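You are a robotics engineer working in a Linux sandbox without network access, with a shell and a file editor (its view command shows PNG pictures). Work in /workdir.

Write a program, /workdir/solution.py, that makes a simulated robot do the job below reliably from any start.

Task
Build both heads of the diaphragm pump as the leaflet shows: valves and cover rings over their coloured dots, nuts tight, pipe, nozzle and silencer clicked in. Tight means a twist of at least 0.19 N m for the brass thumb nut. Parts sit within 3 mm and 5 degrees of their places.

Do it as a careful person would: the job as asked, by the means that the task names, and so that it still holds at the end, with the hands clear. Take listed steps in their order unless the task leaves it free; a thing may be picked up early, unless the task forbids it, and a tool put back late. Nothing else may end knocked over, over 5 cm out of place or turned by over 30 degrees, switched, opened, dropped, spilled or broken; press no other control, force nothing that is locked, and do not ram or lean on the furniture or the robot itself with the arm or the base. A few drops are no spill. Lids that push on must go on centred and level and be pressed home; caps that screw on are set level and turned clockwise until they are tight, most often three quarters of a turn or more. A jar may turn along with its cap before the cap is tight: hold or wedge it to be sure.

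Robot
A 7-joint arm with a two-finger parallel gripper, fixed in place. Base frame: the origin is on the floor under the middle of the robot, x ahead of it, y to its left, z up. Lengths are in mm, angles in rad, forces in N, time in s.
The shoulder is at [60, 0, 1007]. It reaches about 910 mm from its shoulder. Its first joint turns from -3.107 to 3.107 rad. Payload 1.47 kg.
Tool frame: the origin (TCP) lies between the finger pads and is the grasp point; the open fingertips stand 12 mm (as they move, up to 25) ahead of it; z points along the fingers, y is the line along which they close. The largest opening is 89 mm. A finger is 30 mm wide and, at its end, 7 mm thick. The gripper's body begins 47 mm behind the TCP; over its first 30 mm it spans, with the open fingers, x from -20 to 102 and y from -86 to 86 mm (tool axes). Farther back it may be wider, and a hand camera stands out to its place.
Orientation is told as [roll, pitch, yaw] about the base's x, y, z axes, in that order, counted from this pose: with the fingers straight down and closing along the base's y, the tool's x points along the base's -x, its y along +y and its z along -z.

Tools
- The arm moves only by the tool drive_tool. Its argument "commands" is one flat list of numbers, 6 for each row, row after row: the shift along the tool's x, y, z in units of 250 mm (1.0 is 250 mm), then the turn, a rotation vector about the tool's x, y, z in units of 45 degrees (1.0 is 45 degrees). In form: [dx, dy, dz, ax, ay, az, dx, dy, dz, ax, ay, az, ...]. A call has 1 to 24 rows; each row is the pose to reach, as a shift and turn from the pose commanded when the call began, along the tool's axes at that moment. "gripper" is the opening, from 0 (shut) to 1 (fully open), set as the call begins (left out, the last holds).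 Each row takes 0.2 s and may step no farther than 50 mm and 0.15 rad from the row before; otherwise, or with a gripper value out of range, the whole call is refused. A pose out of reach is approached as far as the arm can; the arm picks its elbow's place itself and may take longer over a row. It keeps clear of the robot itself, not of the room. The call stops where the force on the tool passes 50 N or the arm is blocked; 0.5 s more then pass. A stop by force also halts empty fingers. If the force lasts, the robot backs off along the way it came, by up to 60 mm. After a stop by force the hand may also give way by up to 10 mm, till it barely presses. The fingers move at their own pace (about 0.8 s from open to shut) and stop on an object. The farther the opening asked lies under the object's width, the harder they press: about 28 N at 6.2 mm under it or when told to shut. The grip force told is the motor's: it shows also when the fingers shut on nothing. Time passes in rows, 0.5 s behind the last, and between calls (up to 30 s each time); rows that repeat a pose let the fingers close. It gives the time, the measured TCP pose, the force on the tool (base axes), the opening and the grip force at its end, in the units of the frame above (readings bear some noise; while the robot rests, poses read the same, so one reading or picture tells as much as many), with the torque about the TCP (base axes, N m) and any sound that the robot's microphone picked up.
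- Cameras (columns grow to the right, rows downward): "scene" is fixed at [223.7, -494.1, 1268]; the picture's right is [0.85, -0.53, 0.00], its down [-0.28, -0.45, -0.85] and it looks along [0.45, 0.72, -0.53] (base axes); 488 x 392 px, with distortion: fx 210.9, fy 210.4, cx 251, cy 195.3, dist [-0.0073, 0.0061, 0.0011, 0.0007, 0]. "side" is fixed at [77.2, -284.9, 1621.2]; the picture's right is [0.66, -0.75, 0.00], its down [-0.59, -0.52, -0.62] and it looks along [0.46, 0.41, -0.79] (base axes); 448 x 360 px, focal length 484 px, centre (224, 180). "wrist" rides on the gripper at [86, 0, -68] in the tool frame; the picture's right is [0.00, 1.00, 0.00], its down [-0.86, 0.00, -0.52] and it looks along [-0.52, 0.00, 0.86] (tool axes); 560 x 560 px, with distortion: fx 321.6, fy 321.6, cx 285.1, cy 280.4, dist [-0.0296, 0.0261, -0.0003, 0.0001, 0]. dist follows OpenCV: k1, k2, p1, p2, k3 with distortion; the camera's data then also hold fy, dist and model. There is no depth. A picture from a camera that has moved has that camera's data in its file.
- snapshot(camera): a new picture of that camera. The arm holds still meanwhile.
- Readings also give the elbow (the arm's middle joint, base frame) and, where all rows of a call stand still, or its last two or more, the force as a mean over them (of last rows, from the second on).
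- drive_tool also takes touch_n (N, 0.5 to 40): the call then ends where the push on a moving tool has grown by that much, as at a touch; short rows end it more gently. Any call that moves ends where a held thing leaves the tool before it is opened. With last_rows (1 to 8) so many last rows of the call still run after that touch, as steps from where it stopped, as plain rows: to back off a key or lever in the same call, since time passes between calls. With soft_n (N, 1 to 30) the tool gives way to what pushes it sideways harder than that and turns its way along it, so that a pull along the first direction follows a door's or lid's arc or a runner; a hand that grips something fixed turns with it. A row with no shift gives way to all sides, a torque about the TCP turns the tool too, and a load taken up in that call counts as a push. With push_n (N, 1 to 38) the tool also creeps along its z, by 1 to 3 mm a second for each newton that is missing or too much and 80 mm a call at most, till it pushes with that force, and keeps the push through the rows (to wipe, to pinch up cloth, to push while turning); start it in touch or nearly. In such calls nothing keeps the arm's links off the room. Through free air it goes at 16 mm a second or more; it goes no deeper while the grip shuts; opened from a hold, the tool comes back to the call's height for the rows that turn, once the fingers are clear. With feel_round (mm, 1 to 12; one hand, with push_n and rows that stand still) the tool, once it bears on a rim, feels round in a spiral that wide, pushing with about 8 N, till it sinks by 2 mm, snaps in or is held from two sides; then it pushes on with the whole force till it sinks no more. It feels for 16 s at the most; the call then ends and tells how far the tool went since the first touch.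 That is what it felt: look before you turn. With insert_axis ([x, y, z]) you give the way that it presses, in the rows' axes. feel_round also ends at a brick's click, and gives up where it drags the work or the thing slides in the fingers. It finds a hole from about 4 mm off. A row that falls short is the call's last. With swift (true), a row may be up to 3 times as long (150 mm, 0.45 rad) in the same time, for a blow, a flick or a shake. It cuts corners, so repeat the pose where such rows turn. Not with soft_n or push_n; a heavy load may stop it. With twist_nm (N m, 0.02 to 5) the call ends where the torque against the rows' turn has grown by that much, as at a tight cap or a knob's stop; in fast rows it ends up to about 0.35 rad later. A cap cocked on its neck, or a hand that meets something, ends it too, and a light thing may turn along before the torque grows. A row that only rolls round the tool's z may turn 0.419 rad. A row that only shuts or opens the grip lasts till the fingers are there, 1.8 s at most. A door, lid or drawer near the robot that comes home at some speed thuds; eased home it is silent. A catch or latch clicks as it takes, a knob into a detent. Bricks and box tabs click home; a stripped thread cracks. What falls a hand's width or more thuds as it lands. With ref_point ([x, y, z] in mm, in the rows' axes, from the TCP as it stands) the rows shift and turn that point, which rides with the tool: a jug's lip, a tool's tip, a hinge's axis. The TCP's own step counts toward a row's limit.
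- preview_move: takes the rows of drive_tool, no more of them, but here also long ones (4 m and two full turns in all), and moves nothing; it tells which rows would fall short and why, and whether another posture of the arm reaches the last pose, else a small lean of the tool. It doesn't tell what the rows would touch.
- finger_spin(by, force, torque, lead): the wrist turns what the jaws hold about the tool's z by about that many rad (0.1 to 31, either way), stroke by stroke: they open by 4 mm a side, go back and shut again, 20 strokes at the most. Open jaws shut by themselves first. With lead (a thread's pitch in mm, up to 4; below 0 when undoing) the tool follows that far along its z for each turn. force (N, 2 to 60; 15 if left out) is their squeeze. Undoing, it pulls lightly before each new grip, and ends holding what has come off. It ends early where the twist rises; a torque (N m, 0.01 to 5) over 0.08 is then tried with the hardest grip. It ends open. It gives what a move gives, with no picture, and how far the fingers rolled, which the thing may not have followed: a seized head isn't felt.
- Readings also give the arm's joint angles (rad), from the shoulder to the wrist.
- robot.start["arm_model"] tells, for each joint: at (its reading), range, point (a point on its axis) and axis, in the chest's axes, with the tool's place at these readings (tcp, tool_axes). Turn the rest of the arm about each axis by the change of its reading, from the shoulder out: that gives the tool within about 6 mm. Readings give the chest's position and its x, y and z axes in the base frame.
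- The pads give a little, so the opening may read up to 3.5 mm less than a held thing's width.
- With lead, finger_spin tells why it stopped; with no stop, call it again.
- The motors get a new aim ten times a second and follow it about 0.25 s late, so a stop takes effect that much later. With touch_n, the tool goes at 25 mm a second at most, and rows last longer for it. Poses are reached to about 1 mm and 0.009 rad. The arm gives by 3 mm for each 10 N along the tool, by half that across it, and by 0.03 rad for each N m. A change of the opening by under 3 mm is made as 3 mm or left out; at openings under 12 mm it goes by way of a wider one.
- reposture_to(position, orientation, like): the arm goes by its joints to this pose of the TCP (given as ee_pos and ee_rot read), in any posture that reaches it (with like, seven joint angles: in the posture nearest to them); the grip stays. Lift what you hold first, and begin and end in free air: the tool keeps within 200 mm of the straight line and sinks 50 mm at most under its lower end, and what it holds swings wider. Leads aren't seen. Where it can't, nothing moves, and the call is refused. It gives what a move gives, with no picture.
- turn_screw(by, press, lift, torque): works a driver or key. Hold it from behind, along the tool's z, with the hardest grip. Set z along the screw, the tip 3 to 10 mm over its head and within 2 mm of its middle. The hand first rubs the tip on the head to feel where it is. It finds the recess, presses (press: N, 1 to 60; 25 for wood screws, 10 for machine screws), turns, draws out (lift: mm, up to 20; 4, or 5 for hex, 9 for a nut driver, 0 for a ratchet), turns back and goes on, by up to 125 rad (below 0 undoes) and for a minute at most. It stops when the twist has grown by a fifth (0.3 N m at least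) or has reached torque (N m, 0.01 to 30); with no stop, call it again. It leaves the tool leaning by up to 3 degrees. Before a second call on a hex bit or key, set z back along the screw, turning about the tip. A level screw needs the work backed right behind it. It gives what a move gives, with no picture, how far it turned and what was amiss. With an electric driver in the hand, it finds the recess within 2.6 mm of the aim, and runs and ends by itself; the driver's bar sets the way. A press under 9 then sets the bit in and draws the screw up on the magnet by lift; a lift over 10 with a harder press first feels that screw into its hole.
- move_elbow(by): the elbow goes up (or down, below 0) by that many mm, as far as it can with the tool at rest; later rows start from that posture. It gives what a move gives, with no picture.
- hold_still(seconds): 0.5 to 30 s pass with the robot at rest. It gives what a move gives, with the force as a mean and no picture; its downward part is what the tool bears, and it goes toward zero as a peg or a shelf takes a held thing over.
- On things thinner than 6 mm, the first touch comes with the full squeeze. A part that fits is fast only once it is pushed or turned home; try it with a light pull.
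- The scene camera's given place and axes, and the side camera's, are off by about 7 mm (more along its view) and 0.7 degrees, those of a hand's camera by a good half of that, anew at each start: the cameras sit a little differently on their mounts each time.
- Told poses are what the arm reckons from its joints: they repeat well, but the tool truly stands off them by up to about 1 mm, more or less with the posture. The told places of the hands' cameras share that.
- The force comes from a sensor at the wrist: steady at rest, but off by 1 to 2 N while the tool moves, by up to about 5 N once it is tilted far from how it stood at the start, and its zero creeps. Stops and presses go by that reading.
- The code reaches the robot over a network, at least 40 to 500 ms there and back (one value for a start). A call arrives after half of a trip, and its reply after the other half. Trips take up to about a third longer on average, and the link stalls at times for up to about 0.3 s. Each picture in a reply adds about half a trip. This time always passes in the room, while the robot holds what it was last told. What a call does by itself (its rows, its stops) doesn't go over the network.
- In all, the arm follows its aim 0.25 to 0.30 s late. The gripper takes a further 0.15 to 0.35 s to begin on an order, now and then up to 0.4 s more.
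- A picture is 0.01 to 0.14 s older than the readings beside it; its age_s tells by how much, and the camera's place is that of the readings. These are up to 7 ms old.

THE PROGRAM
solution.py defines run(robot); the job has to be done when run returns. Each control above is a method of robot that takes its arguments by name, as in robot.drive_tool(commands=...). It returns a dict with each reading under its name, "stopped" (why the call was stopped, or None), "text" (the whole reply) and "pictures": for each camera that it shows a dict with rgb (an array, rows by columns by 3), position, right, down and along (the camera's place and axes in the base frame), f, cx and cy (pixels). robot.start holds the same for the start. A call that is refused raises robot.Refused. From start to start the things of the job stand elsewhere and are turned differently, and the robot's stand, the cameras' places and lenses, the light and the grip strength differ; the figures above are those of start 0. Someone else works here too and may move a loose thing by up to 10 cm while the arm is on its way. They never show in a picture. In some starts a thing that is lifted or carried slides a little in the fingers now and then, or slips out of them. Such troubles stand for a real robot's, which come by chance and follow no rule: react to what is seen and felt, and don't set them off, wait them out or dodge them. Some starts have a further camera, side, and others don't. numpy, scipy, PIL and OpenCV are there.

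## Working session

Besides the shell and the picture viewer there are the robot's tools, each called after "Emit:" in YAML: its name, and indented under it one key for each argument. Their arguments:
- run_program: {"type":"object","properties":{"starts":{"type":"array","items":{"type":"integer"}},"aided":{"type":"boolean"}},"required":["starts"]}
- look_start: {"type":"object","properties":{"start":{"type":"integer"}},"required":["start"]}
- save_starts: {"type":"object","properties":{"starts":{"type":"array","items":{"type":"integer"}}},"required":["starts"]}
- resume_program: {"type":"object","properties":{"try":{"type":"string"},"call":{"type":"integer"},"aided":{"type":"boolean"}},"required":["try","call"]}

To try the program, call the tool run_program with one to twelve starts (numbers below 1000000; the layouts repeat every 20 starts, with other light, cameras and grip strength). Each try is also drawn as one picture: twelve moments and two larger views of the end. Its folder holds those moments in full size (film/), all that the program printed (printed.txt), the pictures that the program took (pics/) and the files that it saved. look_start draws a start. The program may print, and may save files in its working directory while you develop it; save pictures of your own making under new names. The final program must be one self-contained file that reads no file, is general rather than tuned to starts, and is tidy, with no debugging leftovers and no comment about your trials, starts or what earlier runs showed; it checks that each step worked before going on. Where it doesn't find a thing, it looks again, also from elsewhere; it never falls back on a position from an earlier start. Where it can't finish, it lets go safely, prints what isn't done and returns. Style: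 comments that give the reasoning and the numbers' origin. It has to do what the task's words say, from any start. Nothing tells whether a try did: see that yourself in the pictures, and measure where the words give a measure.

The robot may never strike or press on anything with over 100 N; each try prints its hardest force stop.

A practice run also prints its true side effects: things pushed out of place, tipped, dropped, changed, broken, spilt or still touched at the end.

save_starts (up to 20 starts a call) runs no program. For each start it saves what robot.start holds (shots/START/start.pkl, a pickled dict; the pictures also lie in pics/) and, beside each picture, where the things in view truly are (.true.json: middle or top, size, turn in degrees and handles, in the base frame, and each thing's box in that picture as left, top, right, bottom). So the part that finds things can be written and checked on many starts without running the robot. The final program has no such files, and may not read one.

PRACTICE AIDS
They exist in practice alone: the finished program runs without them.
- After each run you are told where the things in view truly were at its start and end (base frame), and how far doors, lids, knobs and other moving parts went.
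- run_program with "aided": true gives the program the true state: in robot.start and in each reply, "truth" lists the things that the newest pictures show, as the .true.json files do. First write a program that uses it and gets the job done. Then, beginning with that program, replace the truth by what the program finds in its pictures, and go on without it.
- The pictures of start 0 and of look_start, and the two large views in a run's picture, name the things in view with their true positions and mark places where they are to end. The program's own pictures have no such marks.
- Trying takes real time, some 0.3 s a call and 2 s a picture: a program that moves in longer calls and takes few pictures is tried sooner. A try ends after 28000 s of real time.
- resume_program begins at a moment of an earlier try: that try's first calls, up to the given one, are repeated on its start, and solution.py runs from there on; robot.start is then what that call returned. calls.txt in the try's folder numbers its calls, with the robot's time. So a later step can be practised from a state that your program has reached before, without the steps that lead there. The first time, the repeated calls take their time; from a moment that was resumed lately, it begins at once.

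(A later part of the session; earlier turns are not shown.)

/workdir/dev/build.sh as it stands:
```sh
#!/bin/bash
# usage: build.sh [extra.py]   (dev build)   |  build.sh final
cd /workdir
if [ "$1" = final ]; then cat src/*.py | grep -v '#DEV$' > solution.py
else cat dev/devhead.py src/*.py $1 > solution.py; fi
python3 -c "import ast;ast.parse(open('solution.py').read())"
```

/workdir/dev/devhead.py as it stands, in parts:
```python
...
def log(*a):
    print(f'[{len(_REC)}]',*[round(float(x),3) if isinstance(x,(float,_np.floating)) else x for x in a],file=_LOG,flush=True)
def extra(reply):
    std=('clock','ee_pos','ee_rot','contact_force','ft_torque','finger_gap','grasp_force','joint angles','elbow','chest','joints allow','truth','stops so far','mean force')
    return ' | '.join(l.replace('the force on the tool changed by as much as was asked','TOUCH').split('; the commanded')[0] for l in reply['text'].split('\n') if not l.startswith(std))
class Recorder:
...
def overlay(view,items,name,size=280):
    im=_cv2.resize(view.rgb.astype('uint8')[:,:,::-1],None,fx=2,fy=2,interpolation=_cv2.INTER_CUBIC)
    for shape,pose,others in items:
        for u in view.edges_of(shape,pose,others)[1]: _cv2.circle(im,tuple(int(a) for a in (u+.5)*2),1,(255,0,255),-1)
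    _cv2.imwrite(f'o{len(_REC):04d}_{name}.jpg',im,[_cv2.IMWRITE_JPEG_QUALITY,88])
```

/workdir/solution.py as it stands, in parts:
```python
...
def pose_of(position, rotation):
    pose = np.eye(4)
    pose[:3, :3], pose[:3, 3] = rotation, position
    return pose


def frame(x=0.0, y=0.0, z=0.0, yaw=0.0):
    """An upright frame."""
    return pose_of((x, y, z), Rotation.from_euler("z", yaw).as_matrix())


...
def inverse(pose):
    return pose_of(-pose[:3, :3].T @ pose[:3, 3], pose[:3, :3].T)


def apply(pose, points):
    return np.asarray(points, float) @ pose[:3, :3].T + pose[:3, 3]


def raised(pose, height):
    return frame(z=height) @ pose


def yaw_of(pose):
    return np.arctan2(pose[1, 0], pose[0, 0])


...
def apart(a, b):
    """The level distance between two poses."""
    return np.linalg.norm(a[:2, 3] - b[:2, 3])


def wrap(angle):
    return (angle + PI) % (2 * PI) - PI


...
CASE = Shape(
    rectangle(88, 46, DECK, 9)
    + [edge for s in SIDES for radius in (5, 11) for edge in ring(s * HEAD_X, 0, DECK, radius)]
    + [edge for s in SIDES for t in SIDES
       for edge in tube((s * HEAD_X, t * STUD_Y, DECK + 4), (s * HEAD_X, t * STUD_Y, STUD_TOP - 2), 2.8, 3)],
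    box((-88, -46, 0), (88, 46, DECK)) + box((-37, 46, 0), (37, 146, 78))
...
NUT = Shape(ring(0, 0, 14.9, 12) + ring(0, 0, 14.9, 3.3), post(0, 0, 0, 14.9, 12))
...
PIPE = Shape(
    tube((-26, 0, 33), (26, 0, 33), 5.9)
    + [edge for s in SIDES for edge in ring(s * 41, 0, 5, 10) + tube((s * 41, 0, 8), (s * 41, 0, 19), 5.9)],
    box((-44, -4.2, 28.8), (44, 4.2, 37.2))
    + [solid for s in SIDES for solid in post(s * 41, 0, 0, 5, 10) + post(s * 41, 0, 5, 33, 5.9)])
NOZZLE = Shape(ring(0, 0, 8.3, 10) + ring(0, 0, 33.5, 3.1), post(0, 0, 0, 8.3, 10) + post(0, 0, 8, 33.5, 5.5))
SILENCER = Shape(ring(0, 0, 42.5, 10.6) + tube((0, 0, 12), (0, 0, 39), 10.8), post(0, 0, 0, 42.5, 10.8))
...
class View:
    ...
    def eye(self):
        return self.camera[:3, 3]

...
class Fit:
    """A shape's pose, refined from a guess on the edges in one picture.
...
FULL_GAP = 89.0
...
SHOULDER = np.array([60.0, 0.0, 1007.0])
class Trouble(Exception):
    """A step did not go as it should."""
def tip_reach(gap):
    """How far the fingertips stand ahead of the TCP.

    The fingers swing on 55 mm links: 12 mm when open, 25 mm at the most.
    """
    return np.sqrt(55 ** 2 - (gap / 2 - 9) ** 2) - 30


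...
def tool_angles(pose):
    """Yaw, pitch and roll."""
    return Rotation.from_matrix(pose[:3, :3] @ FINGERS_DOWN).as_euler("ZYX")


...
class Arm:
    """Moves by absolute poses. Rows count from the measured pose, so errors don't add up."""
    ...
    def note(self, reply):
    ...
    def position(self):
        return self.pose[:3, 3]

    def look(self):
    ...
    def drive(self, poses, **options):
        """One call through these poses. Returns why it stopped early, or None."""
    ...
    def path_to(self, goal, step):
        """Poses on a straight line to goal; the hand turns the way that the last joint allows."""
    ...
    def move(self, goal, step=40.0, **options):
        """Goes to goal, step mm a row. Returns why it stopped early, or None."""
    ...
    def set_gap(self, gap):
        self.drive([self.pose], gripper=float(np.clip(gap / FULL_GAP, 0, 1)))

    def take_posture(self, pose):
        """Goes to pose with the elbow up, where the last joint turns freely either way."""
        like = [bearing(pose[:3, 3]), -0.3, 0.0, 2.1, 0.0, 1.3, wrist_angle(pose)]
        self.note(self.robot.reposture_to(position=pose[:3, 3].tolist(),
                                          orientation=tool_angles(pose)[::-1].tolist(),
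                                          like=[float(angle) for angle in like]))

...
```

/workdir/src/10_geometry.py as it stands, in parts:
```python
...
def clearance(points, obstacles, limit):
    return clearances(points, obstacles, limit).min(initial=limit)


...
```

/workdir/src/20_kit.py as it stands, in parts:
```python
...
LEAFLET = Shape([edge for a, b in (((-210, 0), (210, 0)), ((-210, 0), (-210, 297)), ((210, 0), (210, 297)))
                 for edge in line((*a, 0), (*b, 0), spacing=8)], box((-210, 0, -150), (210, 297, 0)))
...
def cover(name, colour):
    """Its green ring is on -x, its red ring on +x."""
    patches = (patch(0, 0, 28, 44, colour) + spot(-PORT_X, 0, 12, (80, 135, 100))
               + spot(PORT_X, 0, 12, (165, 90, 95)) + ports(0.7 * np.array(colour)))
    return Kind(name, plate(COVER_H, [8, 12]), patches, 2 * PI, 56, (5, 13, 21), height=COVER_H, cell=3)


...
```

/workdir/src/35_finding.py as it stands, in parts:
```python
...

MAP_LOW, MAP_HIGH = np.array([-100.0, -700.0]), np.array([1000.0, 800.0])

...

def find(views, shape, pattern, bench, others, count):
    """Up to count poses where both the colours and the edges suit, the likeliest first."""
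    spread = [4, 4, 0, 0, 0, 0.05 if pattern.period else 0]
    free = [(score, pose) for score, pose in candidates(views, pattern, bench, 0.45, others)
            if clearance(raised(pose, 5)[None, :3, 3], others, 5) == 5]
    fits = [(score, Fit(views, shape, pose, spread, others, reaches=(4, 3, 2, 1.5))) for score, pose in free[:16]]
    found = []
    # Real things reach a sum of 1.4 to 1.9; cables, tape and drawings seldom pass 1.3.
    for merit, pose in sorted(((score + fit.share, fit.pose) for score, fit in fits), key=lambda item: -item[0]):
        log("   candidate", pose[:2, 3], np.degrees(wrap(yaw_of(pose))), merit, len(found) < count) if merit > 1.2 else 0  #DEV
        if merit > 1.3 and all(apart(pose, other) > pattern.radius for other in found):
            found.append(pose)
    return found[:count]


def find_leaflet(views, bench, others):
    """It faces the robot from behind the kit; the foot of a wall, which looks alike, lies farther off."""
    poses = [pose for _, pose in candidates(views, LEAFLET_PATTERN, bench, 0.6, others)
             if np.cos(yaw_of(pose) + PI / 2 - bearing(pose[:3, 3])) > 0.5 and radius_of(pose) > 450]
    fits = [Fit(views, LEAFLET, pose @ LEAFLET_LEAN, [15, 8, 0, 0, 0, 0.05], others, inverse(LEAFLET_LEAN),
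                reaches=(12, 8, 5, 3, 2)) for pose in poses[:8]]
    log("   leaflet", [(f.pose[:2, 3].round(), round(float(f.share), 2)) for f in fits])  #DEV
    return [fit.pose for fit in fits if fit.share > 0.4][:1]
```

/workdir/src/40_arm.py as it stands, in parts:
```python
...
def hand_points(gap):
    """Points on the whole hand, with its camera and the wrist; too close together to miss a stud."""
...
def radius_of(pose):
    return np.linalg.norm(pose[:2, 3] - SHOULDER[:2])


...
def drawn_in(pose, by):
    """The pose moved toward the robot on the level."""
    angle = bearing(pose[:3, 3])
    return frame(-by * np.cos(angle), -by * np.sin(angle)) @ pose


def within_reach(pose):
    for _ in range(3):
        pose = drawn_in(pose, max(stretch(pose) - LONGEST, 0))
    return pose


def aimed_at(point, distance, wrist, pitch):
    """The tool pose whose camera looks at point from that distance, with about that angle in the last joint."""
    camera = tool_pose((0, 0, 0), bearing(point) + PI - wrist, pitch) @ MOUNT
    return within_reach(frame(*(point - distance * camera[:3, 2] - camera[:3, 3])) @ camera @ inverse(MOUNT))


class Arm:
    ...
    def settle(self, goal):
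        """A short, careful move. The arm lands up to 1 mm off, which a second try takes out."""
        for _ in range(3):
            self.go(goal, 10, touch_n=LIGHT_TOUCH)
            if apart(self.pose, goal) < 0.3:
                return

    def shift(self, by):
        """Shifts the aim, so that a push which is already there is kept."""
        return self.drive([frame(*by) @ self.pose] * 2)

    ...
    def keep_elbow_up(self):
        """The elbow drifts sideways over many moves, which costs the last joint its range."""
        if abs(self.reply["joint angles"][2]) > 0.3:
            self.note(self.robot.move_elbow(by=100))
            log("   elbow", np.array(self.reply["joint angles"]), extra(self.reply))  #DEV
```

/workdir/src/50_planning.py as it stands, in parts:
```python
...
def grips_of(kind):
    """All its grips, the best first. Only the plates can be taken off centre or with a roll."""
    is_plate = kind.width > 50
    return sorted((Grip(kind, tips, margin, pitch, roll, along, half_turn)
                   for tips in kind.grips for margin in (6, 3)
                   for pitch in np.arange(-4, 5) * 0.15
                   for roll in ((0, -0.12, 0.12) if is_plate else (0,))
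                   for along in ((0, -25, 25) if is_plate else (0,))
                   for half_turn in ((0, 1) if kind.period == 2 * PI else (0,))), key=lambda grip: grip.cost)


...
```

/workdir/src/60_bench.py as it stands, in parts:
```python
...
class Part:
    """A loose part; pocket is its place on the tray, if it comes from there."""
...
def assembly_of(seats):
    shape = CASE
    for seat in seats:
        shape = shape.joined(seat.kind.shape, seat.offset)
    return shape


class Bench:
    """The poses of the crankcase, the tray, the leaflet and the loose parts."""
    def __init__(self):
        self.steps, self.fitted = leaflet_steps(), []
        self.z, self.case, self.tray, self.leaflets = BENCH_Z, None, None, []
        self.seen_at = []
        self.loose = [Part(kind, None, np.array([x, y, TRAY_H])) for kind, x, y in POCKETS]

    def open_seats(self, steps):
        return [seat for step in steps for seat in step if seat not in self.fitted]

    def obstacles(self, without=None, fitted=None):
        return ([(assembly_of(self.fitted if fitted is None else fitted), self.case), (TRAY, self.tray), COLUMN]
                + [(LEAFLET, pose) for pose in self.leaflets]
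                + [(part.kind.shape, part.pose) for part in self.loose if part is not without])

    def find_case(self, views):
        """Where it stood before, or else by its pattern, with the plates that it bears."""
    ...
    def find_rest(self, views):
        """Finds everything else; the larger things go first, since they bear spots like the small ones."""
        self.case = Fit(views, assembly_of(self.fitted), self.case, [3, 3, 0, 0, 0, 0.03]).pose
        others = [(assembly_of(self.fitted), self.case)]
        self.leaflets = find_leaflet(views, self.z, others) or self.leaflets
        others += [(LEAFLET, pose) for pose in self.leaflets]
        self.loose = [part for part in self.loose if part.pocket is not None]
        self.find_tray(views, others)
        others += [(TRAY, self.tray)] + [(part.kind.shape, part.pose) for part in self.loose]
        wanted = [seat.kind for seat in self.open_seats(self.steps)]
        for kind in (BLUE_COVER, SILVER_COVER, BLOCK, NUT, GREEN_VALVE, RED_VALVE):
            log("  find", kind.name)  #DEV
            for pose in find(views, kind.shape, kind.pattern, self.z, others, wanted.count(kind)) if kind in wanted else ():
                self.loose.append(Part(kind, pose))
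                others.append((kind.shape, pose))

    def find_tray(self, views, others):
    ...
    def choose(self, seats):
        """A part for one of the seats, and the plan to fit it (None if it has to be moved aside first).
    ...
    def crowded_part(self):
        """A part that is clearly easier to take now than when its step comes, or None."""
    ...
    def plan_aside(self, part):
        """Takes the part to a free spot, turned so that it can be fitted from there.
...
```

View /workdir/tmp/a.png

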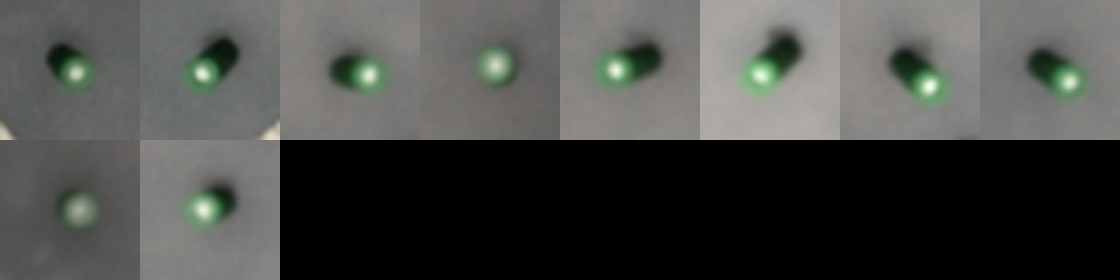

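```bash
cd /workdir && python3 - <<'EOF'
p='src/35_finding.py'; s=open(p).read()
s=s.replace("np.array([-100.0, -700.0]), np.array([1000.0, 800.0])","np.array([0.0, -600.0]), np.array([1000.0, 740.0])      # all that the arm can reach")
s=s.replace("def find(views, shape, pattern, bench, others, count):","def find(views, shape, pattern, bench, others, count, doubtful=()):")
s=s.replace('''the likeliest first."""
    spread''','''the likeliest first.

    Places near the doubtful ones, where a close look has found nothing, come last.
    """
    spread''')
a=s.index("    fits = [(score, Fit(views, shape"); b=s.index("def find_leaflet")
s=s[:a]+'''    rated = []
    for score, pose in free[:16]:
        fit = Fit(views, shape, pose, spread, others, reaches=(4, 3, 2, 1.5))
        # Real things reach a sum of 1.2 (in blurred pictures) to 1.9; cables and tape up to 1.4.
        if score + fit.share > 1.15:
            rated.append((score + fit.share - 0.3 * sum(apart(pose, other) < 10 for other in doubtful), fit.pose))
    found = []
    for merit, pose in sorted(rated, key=lambda item: -item[0]):
        log("   candidate", pose[:2, 3], np.degrees(wrap(yaw_of(pose))), merit) if len(found) <= count else 0  #DEV
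        if all(apart(pose, other) > pattern.radius for other in found):
            found.append(pose)
    return found[:count]


'''+s[b:]
s=s.replace("if clearance(raised(pose, 5)[None, :3, 3], others, 5) == 5]","if radius_of(pose) < 900 and clearance(raised(pose, 5)[None, :3, 3], others, 5) == 5]")
open(p,'w').write(s)
p='src/50_planning.py'; s=open(p).read()
s=s.replace("np.arange(-4, 5) * 0.15","np.arange(-5, 6) * 0.15")
open(p,'w').write(s)
p='src/60_bench.py'; s=open(p).read()
s=s.replace("self.seen_at = []","self.seen_at, self.doubtful = [], []")
s=s.replace('''            log("  find", kind.name)  #DEV
            for pose in find(views, kind.shape, kind.pattern, self.z, others, wanted.count(kind)) if kind in wanted else ():
                self.loose.append(Part(kind, pose))
                others.append((kind.shape, pose))
''','''            if kind in wanted:
                log("  find", kind.name)  #DEV
                for pose in find(views, kind.shape, kind.pattern, self.z, others, wanted.count(kind), self.doubtful):
                    self.loose.append(Part(kind, pose))
                    others.append((kind.shape, pose))
''')
open(p,'w').write(s)
EOF
cat > src/70_building.py <<'EOF'


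# ---------------------------------------------------------------------------
# Building the pump
# ---------------------------------------------------------------------------

# Where the camera looks down from: distance from the shoulder, bearing in
# degrees and the last joint's angle. Near the robot the hand is turned
# sideways, so that the fingers don't hide the bench's front edge.
SURVEY = [(400, 62, 1.3), (310, 22, 1.3), (310, -12, -1.3), (400, -42, -1.3),
          (610, -28, 0), (610, -3, 0), (610, 22, 0), (610, 47, 0)]
SURVEY_HEIGHT = 470.0
# Views of the crankcase from all round: distance, the last joint's angle and pitch.
CALIBRATION = [(260, -1.6, 0.54), (230, -1.9, -0.1), (230, 0, 0), (240, 1.9, -0.1), (230, 1.6, 0.5)]
NUT_TORQUE = 0.25               # N m: a third over what the task calls tight
SNAP_FORCE = 47.0               # N: push fits take up to 45, and the arm stops at 50
MOST_TROUBLES = 12


class Builder:
    def __init__(self, robot):
        self.robot, self.arm, self.bench = robot, Arm(robot), Bench()
        self.part, self.held = None, None       # the part in the fingers, and its pose in the tool frame
        self.surveys = 0

    # -- Getting about ------------------------------------------------------

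    def level_over(self, pose):
        """The pose raised till the fingers and what they hold pass 25 mm over the pump."""
        lowest = apply(pose, hand_points(round(self.arm.gap)))[:, 2].min()
        if self.part:
            lowest = min(lowest, (pose @ self.held)[2, 3] - self.part.kind.below)
        return within_reach(raised(pose, max(self.bench.z + assembly_of(self.bench.fitted).top + 25 - lowest, 0)))

    def rise(self):
        if self.level_over(self.arm.pose)[2, 3] > self.arm.position[2] + 1:
            self.arm.go(self.level_over(self.arm.pose))

    def travel(self, goal, gap=None):
        """Up, across and gently down to goal. The way bends toward the robot where the leaflet is in it."""
        arm = self.arm
        self.rise()
        arm.keep_elbow_up()
        if gap:
            arm.set_gap(gap)
        start, end = arm.pose, self.level_over(goal)
        leaflets = [(LEAFLET, pose) for pose in self.bench.leaflets]
        if any(clearance(apply(pose, hand_points(round(arm.gap))), leaflets, 15) < 15
               for pose in arm.path_to(end, 30)[:-1]):
            for pose in (start, end):
                arm.go(drawn_in(pose, max(radius_of(pose) - 480, 0)))
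        arm.go(end)
        arm.go(goal, 20, touch_n=LIGHT_TOUCH + 1.5)

    # -- Looking ------------------------------------------------------------

    def survey(self):
        """Maps the bench. Each further survey looks from somewhat different places."""
        arm, bench = self.arm, self.bench
        nearer, turn = ((0, 0), (45, 9), (-25, -9))[self.surveys % 3]
        self.surveys += 1
        poses = []
        for radius, degrees, wrist in SURVEY:
            angle = np.radians(degrees + turn)
            point = np.r_[SHOULDER[:2] + (radius - nearer) * np.array([np.cos(angle), np.sin(angle)]), bench.z]
            poses.append(aimed_at(point, SURVEY_HEIGHT, wrist, 0.54))
        arm.go(within_reach(raised(arm.pose, max(poses[0][2, 3] - arm.position[2], 0))))
        arm.take_posture(poses[0])
        arm.set_gap(0)
        views = []
        for pose in poses:
            arm.go(pose)
            views.append(arm.look())
        if bench.case is None:
            bench.find_case(views)
            self.calibrate(views)
        else:
            bench.find_case(views)
        bench.find_rest(views)
        check_map(self)  #DEV

    def calibrate(self, survey_views):
        """Measures the wrist camera's mount and the bench's height on the crankcase."""
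        arm, bench = self.arm, self.bench
        rough, bench.case = bench.case, None
        correction, case, _ = calibrate(survey_views, rough, np.eye(4))
        arm.set_gap(FULL_GAP)
        views = []
        for distance, wrist, pitch in CALIBRATION:
            arm.go(aimed_at(apply(frame(*case[:2, 3], bench.z), (0, 0, 80)), distance, wrist, pitch))
            views.append(arm.look())
        correction, case, share = calibrate(views, frame(*case[:2, 3], bench.z, yaw_of(case)), np.eye(4))
        log("calibrated", correction[:3, 3], case[:3, 3], np.degrees(yaw_of(case)), share)  #DEV
        if share < 0.6:
            raise Trouble("the camera could not be calibrated")
        arm.correction, bench.z, bench.case = correction, case[2, 3], frame(*case[:3, 3], yaw_of(case))
        for view in survey_views:
            view.camera = view.told @ correction

    # -- Taking and leaving -------------------------------------------------

    def pick(self, part, grip, pose):
        """Takes the part, whose frame is at pose, and lifts it off the bench or out of its pocket."""
        arm, kind = self.arm, part.kind
        others, turn = self.bench.obstacles(part), 0.05 if kind.period else 0
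        depth = kind.shape.top - apply(grip.tool, (0, 0, tip_reach(kind.width)))[2]
        self.travel(raised(pose @ grip.tool, depth + 25), grip.opening)
        views = [arm.look()]
        seen = Fit(views, kind.shape, pose, [4, 4, 0, 0, 0, turn], others, reaches=(12, 7, 4, 2, 1.5))
        log("seen", kind.name, seen.step * DEG, seen.share, seen.count, "grip", np.round(tool_angles(grip.tool), 2), grip.opening)  #DEV
        if seen.share < 0.5:
            overlay(views[0], [(kind.shape, seen.pose, others)], "unseen")  #DEV
            self.bench.doubtful.append(pose)
            raise Trouble(f"the {kind.name} is no longer where it was seen")
        grasp = seen.pose @ grip.tool
        arm.settle(raised(grasp, depth + 8))
        arm.go(grasp, 4, touch_n=LIGHT_TOUCH)
        # Two views from different heights tell the part's height, which one alone would mix up with its x.
        views.append(arm.look())
        seen = Fit(views, kind.shape, seen.pose, [1, 1, 0.7, 0, 0, turn], others)
        arm.set_gap(0)
        log("gripped", seen.step * DEG, seen.share, arm.gap, arm.force)  #DEV
        if not -3.5 < arm.gap - kind.width < 3.5:
            raise Trouble(f"the fingers missed the {kind.name}")
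        closed = Fit([arm.look()], kind.shape, seen.pose, [1, 2, 0, 0, 0, turn], others)
        log("closed", closed.step * DEG, closed.share)  #DEV
        self.part, self.held, part.pose = part, inverse(arm.pose) @ closed.pose, closed.pose
        self.bench.loose.remove(part)
        arm.go(raised(arm.pose, kind.below + 6), 4)

    def let_go(self):
        """Opens just enough to draw back, and rises till the part can be seen."""
        kind, self.part = self.part.kind, None
        self.arm.set_gap(kind.release)
        self.arm.go(raised(self.arm.pose, 45), 10)

    def put_down(self, pose):
        """Stands the held part on the bench or in its pocket."""
        arm, part = self.arm, self.part
        goal = pose @ inverse(self.held)
        self.travel(raised(goal, part.kind.below + 15))
        if part.pocket is None:
            arm.move(raised(goal, -2), 1, touch_n=LIGHT_TOUCH)
        else:
            self.lower_into(goal, part.kind.below, 0)
        part.pose = frame(*(arm.pose @ self.held)[:2, 3], pose[2, 3], yaw_of(pose))
        self.bench.loose.append(part)
        self.let_go()

    def move_aside(self, part):
        plan = self.bench.plan_aside(part)
        log("ASIDE", part.kind.name, part.pose[:2, 3], plan.poses[1][:2, 3], plan.cost)  #DEV
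        self.pick(part, plan.grip, plan.poses[0])
        self.put_down(plan.poses[1])

    # -- Fitting ------------------------------------------------------------

    def aim(self, seat, turned):
        """Measures the held part and its seat in one picture. Returns the tool's pose with the part seated."""
        bench, kind = self.bench, seat.kind
        view = self.arm.look()
        # If the part has slid, it has gone along the fingers or tipped about the line between the pads.
        pads = inverse(self.held)
        in_hand = max((Fit([view], kind.shape, view.tool @ frame(z=slide) @ self.held,
                           [0.2, 0.2, 2, 0.002, 0.02, 0.004], pivot=pads) for slide in (0, 3, 6, 9)),
                      key=lambda fit: fit.share)
        log("in hand", (inverse(view.tool) @ in_hand.pose - self.held)[:3, 3], in_hand.step[3:] * 57.3, in_hand.share, in_hand.count)  #DEV
        if in_hand.share < 0.4:
            overlay(view, [(kind.shape, in_hand.pose, ())], "askew")  #DEV
            raise Trouble(f"the {kind.name} hangs askew in the fingers")
        self.held = inverse(view.tool) @ in_hand.pose
        target = self.measure_seat(view, seat, [(kind.shape, in_hand.pose)])
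        return target @ turned @ inverse(self.held)

    def measure_seat(self, view, seat, others):
        """The seat's pose. Blocks and covers have 0.7 mm of play on the studs, so their holes are measured too."""
        bench = self.bench
        whole = Fit([view], assembly_of(bench.fitted), bench.case, [3, 3, 0.7, 0, 0, 0.02], others,
                    reaches=(8, 5, 3, 2, 1.5))
        log("pump", whole.step * DEG, whole.share, whole.count)  #DEV
        if whole.share < 0.4:
            overlay(view, [(assembly_of(bench.fitted), whole.pose, others)], "nocase")  #DEV
            raise Trouble("the crankcase is no longer where it was seen")
        origins, spread = [], [0.6, 0.6, 0, 0, 0, 0.004]
        for guide in seat.guides:
            rest = assembly_of(other for other in bench.fitted if other is not guide)
            fit = Fit([view], guide.kind.shape, whole.pose @ guide.pose, spread, [(rest, whole.pose), *others],
                      reaches=(3, 2, 1.5))
            origins.append(apply(fit.pose, seat.offset - guide.offset))
            log("guide", fit.step * DEG, fit.share, fit.count)  #DEV
        if not seat.guides:
            rest = [(other.kind.shape, whole.pose @ other.pose) for other in bench.fitted]
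            whole = Fit([view], CASE, whole.pose, spread, rest + list(others), reaches=(3, 2, 1.5))
            origins.append(apply(whole.pose, seat.offset))
            log("guide", whole.step * DEG, whole.share, whole.count)  #DEV
        return frame(*np.mean(origins, axis=0), yaw_of(whole.pose))

    def lower_into(self, goal, entry, rest):
        """Feeds the held part into its guide, till it stands about rest mm over goal. Returns how far it does."""
        arm = self.arm

        def height():
            return arm.position[2] - goal[2, 3]

        arm.settle(raised(goal, entry + 3))
        self.free_force = arm.force
        arm.move(raised(arm.pose, -7), 0.7, touch_n=LIGHT_TOUCH)
        log("entered", arm.position - goal[:3, 3], arm.force - self.free_force)  #DEV
        if height() > rest + 1 and not arm.reply["stopped"]:
            if height() > 20:
                arm.move(raised(arm.pose, 15 - height()), 3, touch_n=8)
            arm.move(raised(arm.pose, -3 - height()), 1, touch_n=6)
            log("lowered", arm.position - goal[:3, 3], arm.force - self.free_force)  #DEV
        if height() > rest + 1:
            down = arm.pose[:3, :3].T @ [0, 0, -1]
            arm.drive([arm.pose] * 3, push_n=8, feel_round=3, insert_axis=down.tolist())
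            log("felt", arm.position - goal[:3, 3], arm.force - self.free_force)  #DEV
        return height()

    def press(self, limit, travel):
        """Pushes down harder and harder, up to limit N or travel mm. Returns whether something snapped.

        The arm bows outward under load, so the aim gives way to the side force.
        """
        arm, lowest = self.arm, self.arm.position[2] - travel
        snapped = False
        for _ in range(40):
            push = arm.force - self.free_force
            if snapped or push[2] > limit - 1 or arm.position[2] < lowest:
                break
            stopped = arm.shift([*GIVE[:2] * push[:2], -min(1.3, GIVE[2] * (limit - push[2]))])
            snapped = "snap" in str(arm.reply.get("heard"))
            if stopped:
                break
        log("pressed", snapped, arm.position[2] - lowest - travel, arm.force - self.free_force)  #DEV
        self.relax()
        return snapped

    def relax(self):
        """Takes the load off the hand, so that it doesn't jump when it opens."""
        for _ in range(4):
            push = self.arm.force - self.free_force
            if np.linalg.norm(push) < 3:
                return
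            self.arm.shift(0.9 * GIVE * push)

    def press_from_above(self, pose, top, places):
        """Clicks in a part that the pads would slide down on: the shut fingers press on its top."""
        arm = self.arm
        arm.set_gap(0)
        for x in places:
            touching = pose_of(apply(pose, (x, 0, top)), arm.pose[:3, :3]) @ frame(z=-tip_reach(0))
            arm.settle(raised(touching, 8))
            self.free_force = arm.force
            arm.move(raised(touching, -4), 1, touch_n=LIGHT_TOUCH)
            snapped = self.press(SNAP_FORCE, 6)
            arm.go(raised(touching, 25), 10)
            if snapped:
                return True
        return False

    def tighten(self):
        """Spins the nut down its 1 mm thread; about six turns take it to the cover."""
        for _ in range(5):
            stopped = self.arm.note(self.robot.finger_spin(by=20, force=25, torque=NUT_TORQUE, lead=1.0))
            log("spin", self.arm.position, extra(self.arm.reply))  #DEV
            if stopped:
                return "torque" in stopped
        return False

    def check_seated(self, seat):
        """Measures the part where the fingers have left it. Returns its height over the seat."""
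        view = self.arm.look()
        target = self.measure_seat(view, seat, [(seat.kind.shape, self.bench.case @ seat.pose)])
        others = [(assembly_of(self.bench.fitted), target @ inverse(seat.pose))]
        fit = max((Fit([view], seat.kind.shape, raised(target, lift), [0.4, 0.4, 3, 0, 0, 0.005], others)
                   for lift in (0, 4, 8)), key=lambda fit: fit.share)
        height = fit.pose[2, 3] - target[2, 3]
        log("SEATED", seat.kind.name, fit.step[:2], height, fit.share, fit.count)  #DEV
        if fit.share < 0.5 or abs(height) > 2: overlay(view, [(seat.kind.shape, fit.pose, others)], "seated")  #DEV
        return height if fit.share > 0.4 else np.inf

    def fit_part(self, part, plan):
        arm, kind, seat = self.arm, part.kind, plan.sites[1].seat
        log("PART", kind.name, seat.offset, plan.cost, arm.reply["clock"])  #DEV
        self.pick(part, plan.grip, plan.poses[0])
        turned = inverse(plan.sites[1].pose) @ plan.poses[1]
        rest = {NUT: 7, PIPE: 1.5, SILENCER: 1.5}.get(kind, 0)
        hover = raised(plan.poses[1] @ inverse(self.held), seat.entry + 20)
        self.travel(hover)
        for _ in range(3):
            goal = self.aim(seat, turned)
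            height = self.lower_into(goal, seat.entry, rest)
            if height > rest + 1:
                self.press(16, height)
                height = arm.position[2] - goal[2, 3]
            if height < (9 if kind is NOZZLE else rest + 1.5):
                break
            log("RETRY", height)  #DEV
            arm.go(raised(arm.pose, seat.entry + 3 - height), 4)
            arm.go(hover, 10, touch_n=8)
        else:
            raise Trouble(f"the {kind.name} would not go in")
        is_fast = True
        if kind is NUT:
            self.relax()
            is_fast = self.tighten() if not SKIP_NUTS else True
        elif kind in (PIPE, NOZZLE, SILENCER):
            # The fingertips bear on the nozzle's flange; on the others they slip at about 22 N.
            is_fast = self.press(SNAP_FORCE if kind is NOZZLE else 17, height + 4)
        else:
            self.relax()
        self.let_go()
        if not is_fast and kind in (PIPE, SILENCER):
            top, places = (38.9, (0, -28, 28)) if kind is PIPE else (44, (0, 0))
            is_fast = self.press_from_above(goal @ self.held, top, places)
            arm.set_gap(kind.release + 20)
            arm.go(raised(goal, 45), 10)
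        height = self.check_seated(seat)
        if kind is NUT and SKIP_NUTS: height = 0  #DEV
        if not is_fast or abs(height) > 2.5:
            raise Trouble(f"the {kind.name} is not home")
        self.bench.fitted.append(seat)

    # -- The whole job ------------------------------------------------------

    def do_next(self):
        """One move: makes room, or fits the next part."""
        bench = self.bench
        part, plan = bench.crowded_part() if not bench.fitted else None, None
        if part is None:
            part, plan = bench.choose(next(seats for seats in (bench.open_seats([step]) for step in bench.steps) if seats))
        if plan:
            self.fit_part(part, plan)
        else:
            self.move_aside(part)

    def free_the_hand(self):
        """After a trouble: a part that is still held goes back to where it came from."""
        if self.part and abs(self.arm.gap - self.part.kind.width) < 3.5:
            self.put_down(self.part.pose)
        self.part = None

    def build(self):
        troubles, is_mapped = 0, False
        while self.bench.open_seats(self.bench.steps) and troubles < MOST_TROUBLES:
            try:
                if not is_mapped:
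                    self.free_the_hand()
                    self.survey()
                    is_mapped = True
                self.do_next()
            except (Trouble, self.robot.Refused) as trouble:
                print(f"Trouble: {trouble}. Looking again.")
                log("TROUBLE", trouble)  #DEV
                overlay(self.arm.look(), [], "trouble")  #DEV
                if len(self.bench.fitted) == getattr(self, "last", -1) and troubles >= self.mark + 2: break  #DEV
                if len(self.bench.fitted) != getattr(self, "last", -1): self.last, self.mark = len(self.bench.fitted), troubles  #DEV
                troubles, is_mapped = troubles + 1, False
        self.rise()
        for seat in self.bench.open_seats(self.bench.steps):
            print(f"Not done: the {seat.kind.name} at x = {seat.offset[0]:.0f}, y = {seat.offset[1]:.0f} on the crankcase")


def run(robot):
    robot = Recorder(robot)  #DEV
    Builder(robot).build()
EOF
cat >> dev/devhead.py <<'EOF'
DEG=_np.array([1,1,1,57.3,57.3,57.3])
import os as _os
SKIP_NUTS=True
def check_map(b): log('map',[(p.kind.name[:6],p.pose[:2,3].round().tolist()) for p in b.bench.loose if p.pocket is None],b.arm.reply['clock'],_time.process_time())
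EOF
dev/build.sh; wc -l solution.py
```

```text
1468 solution.py
```

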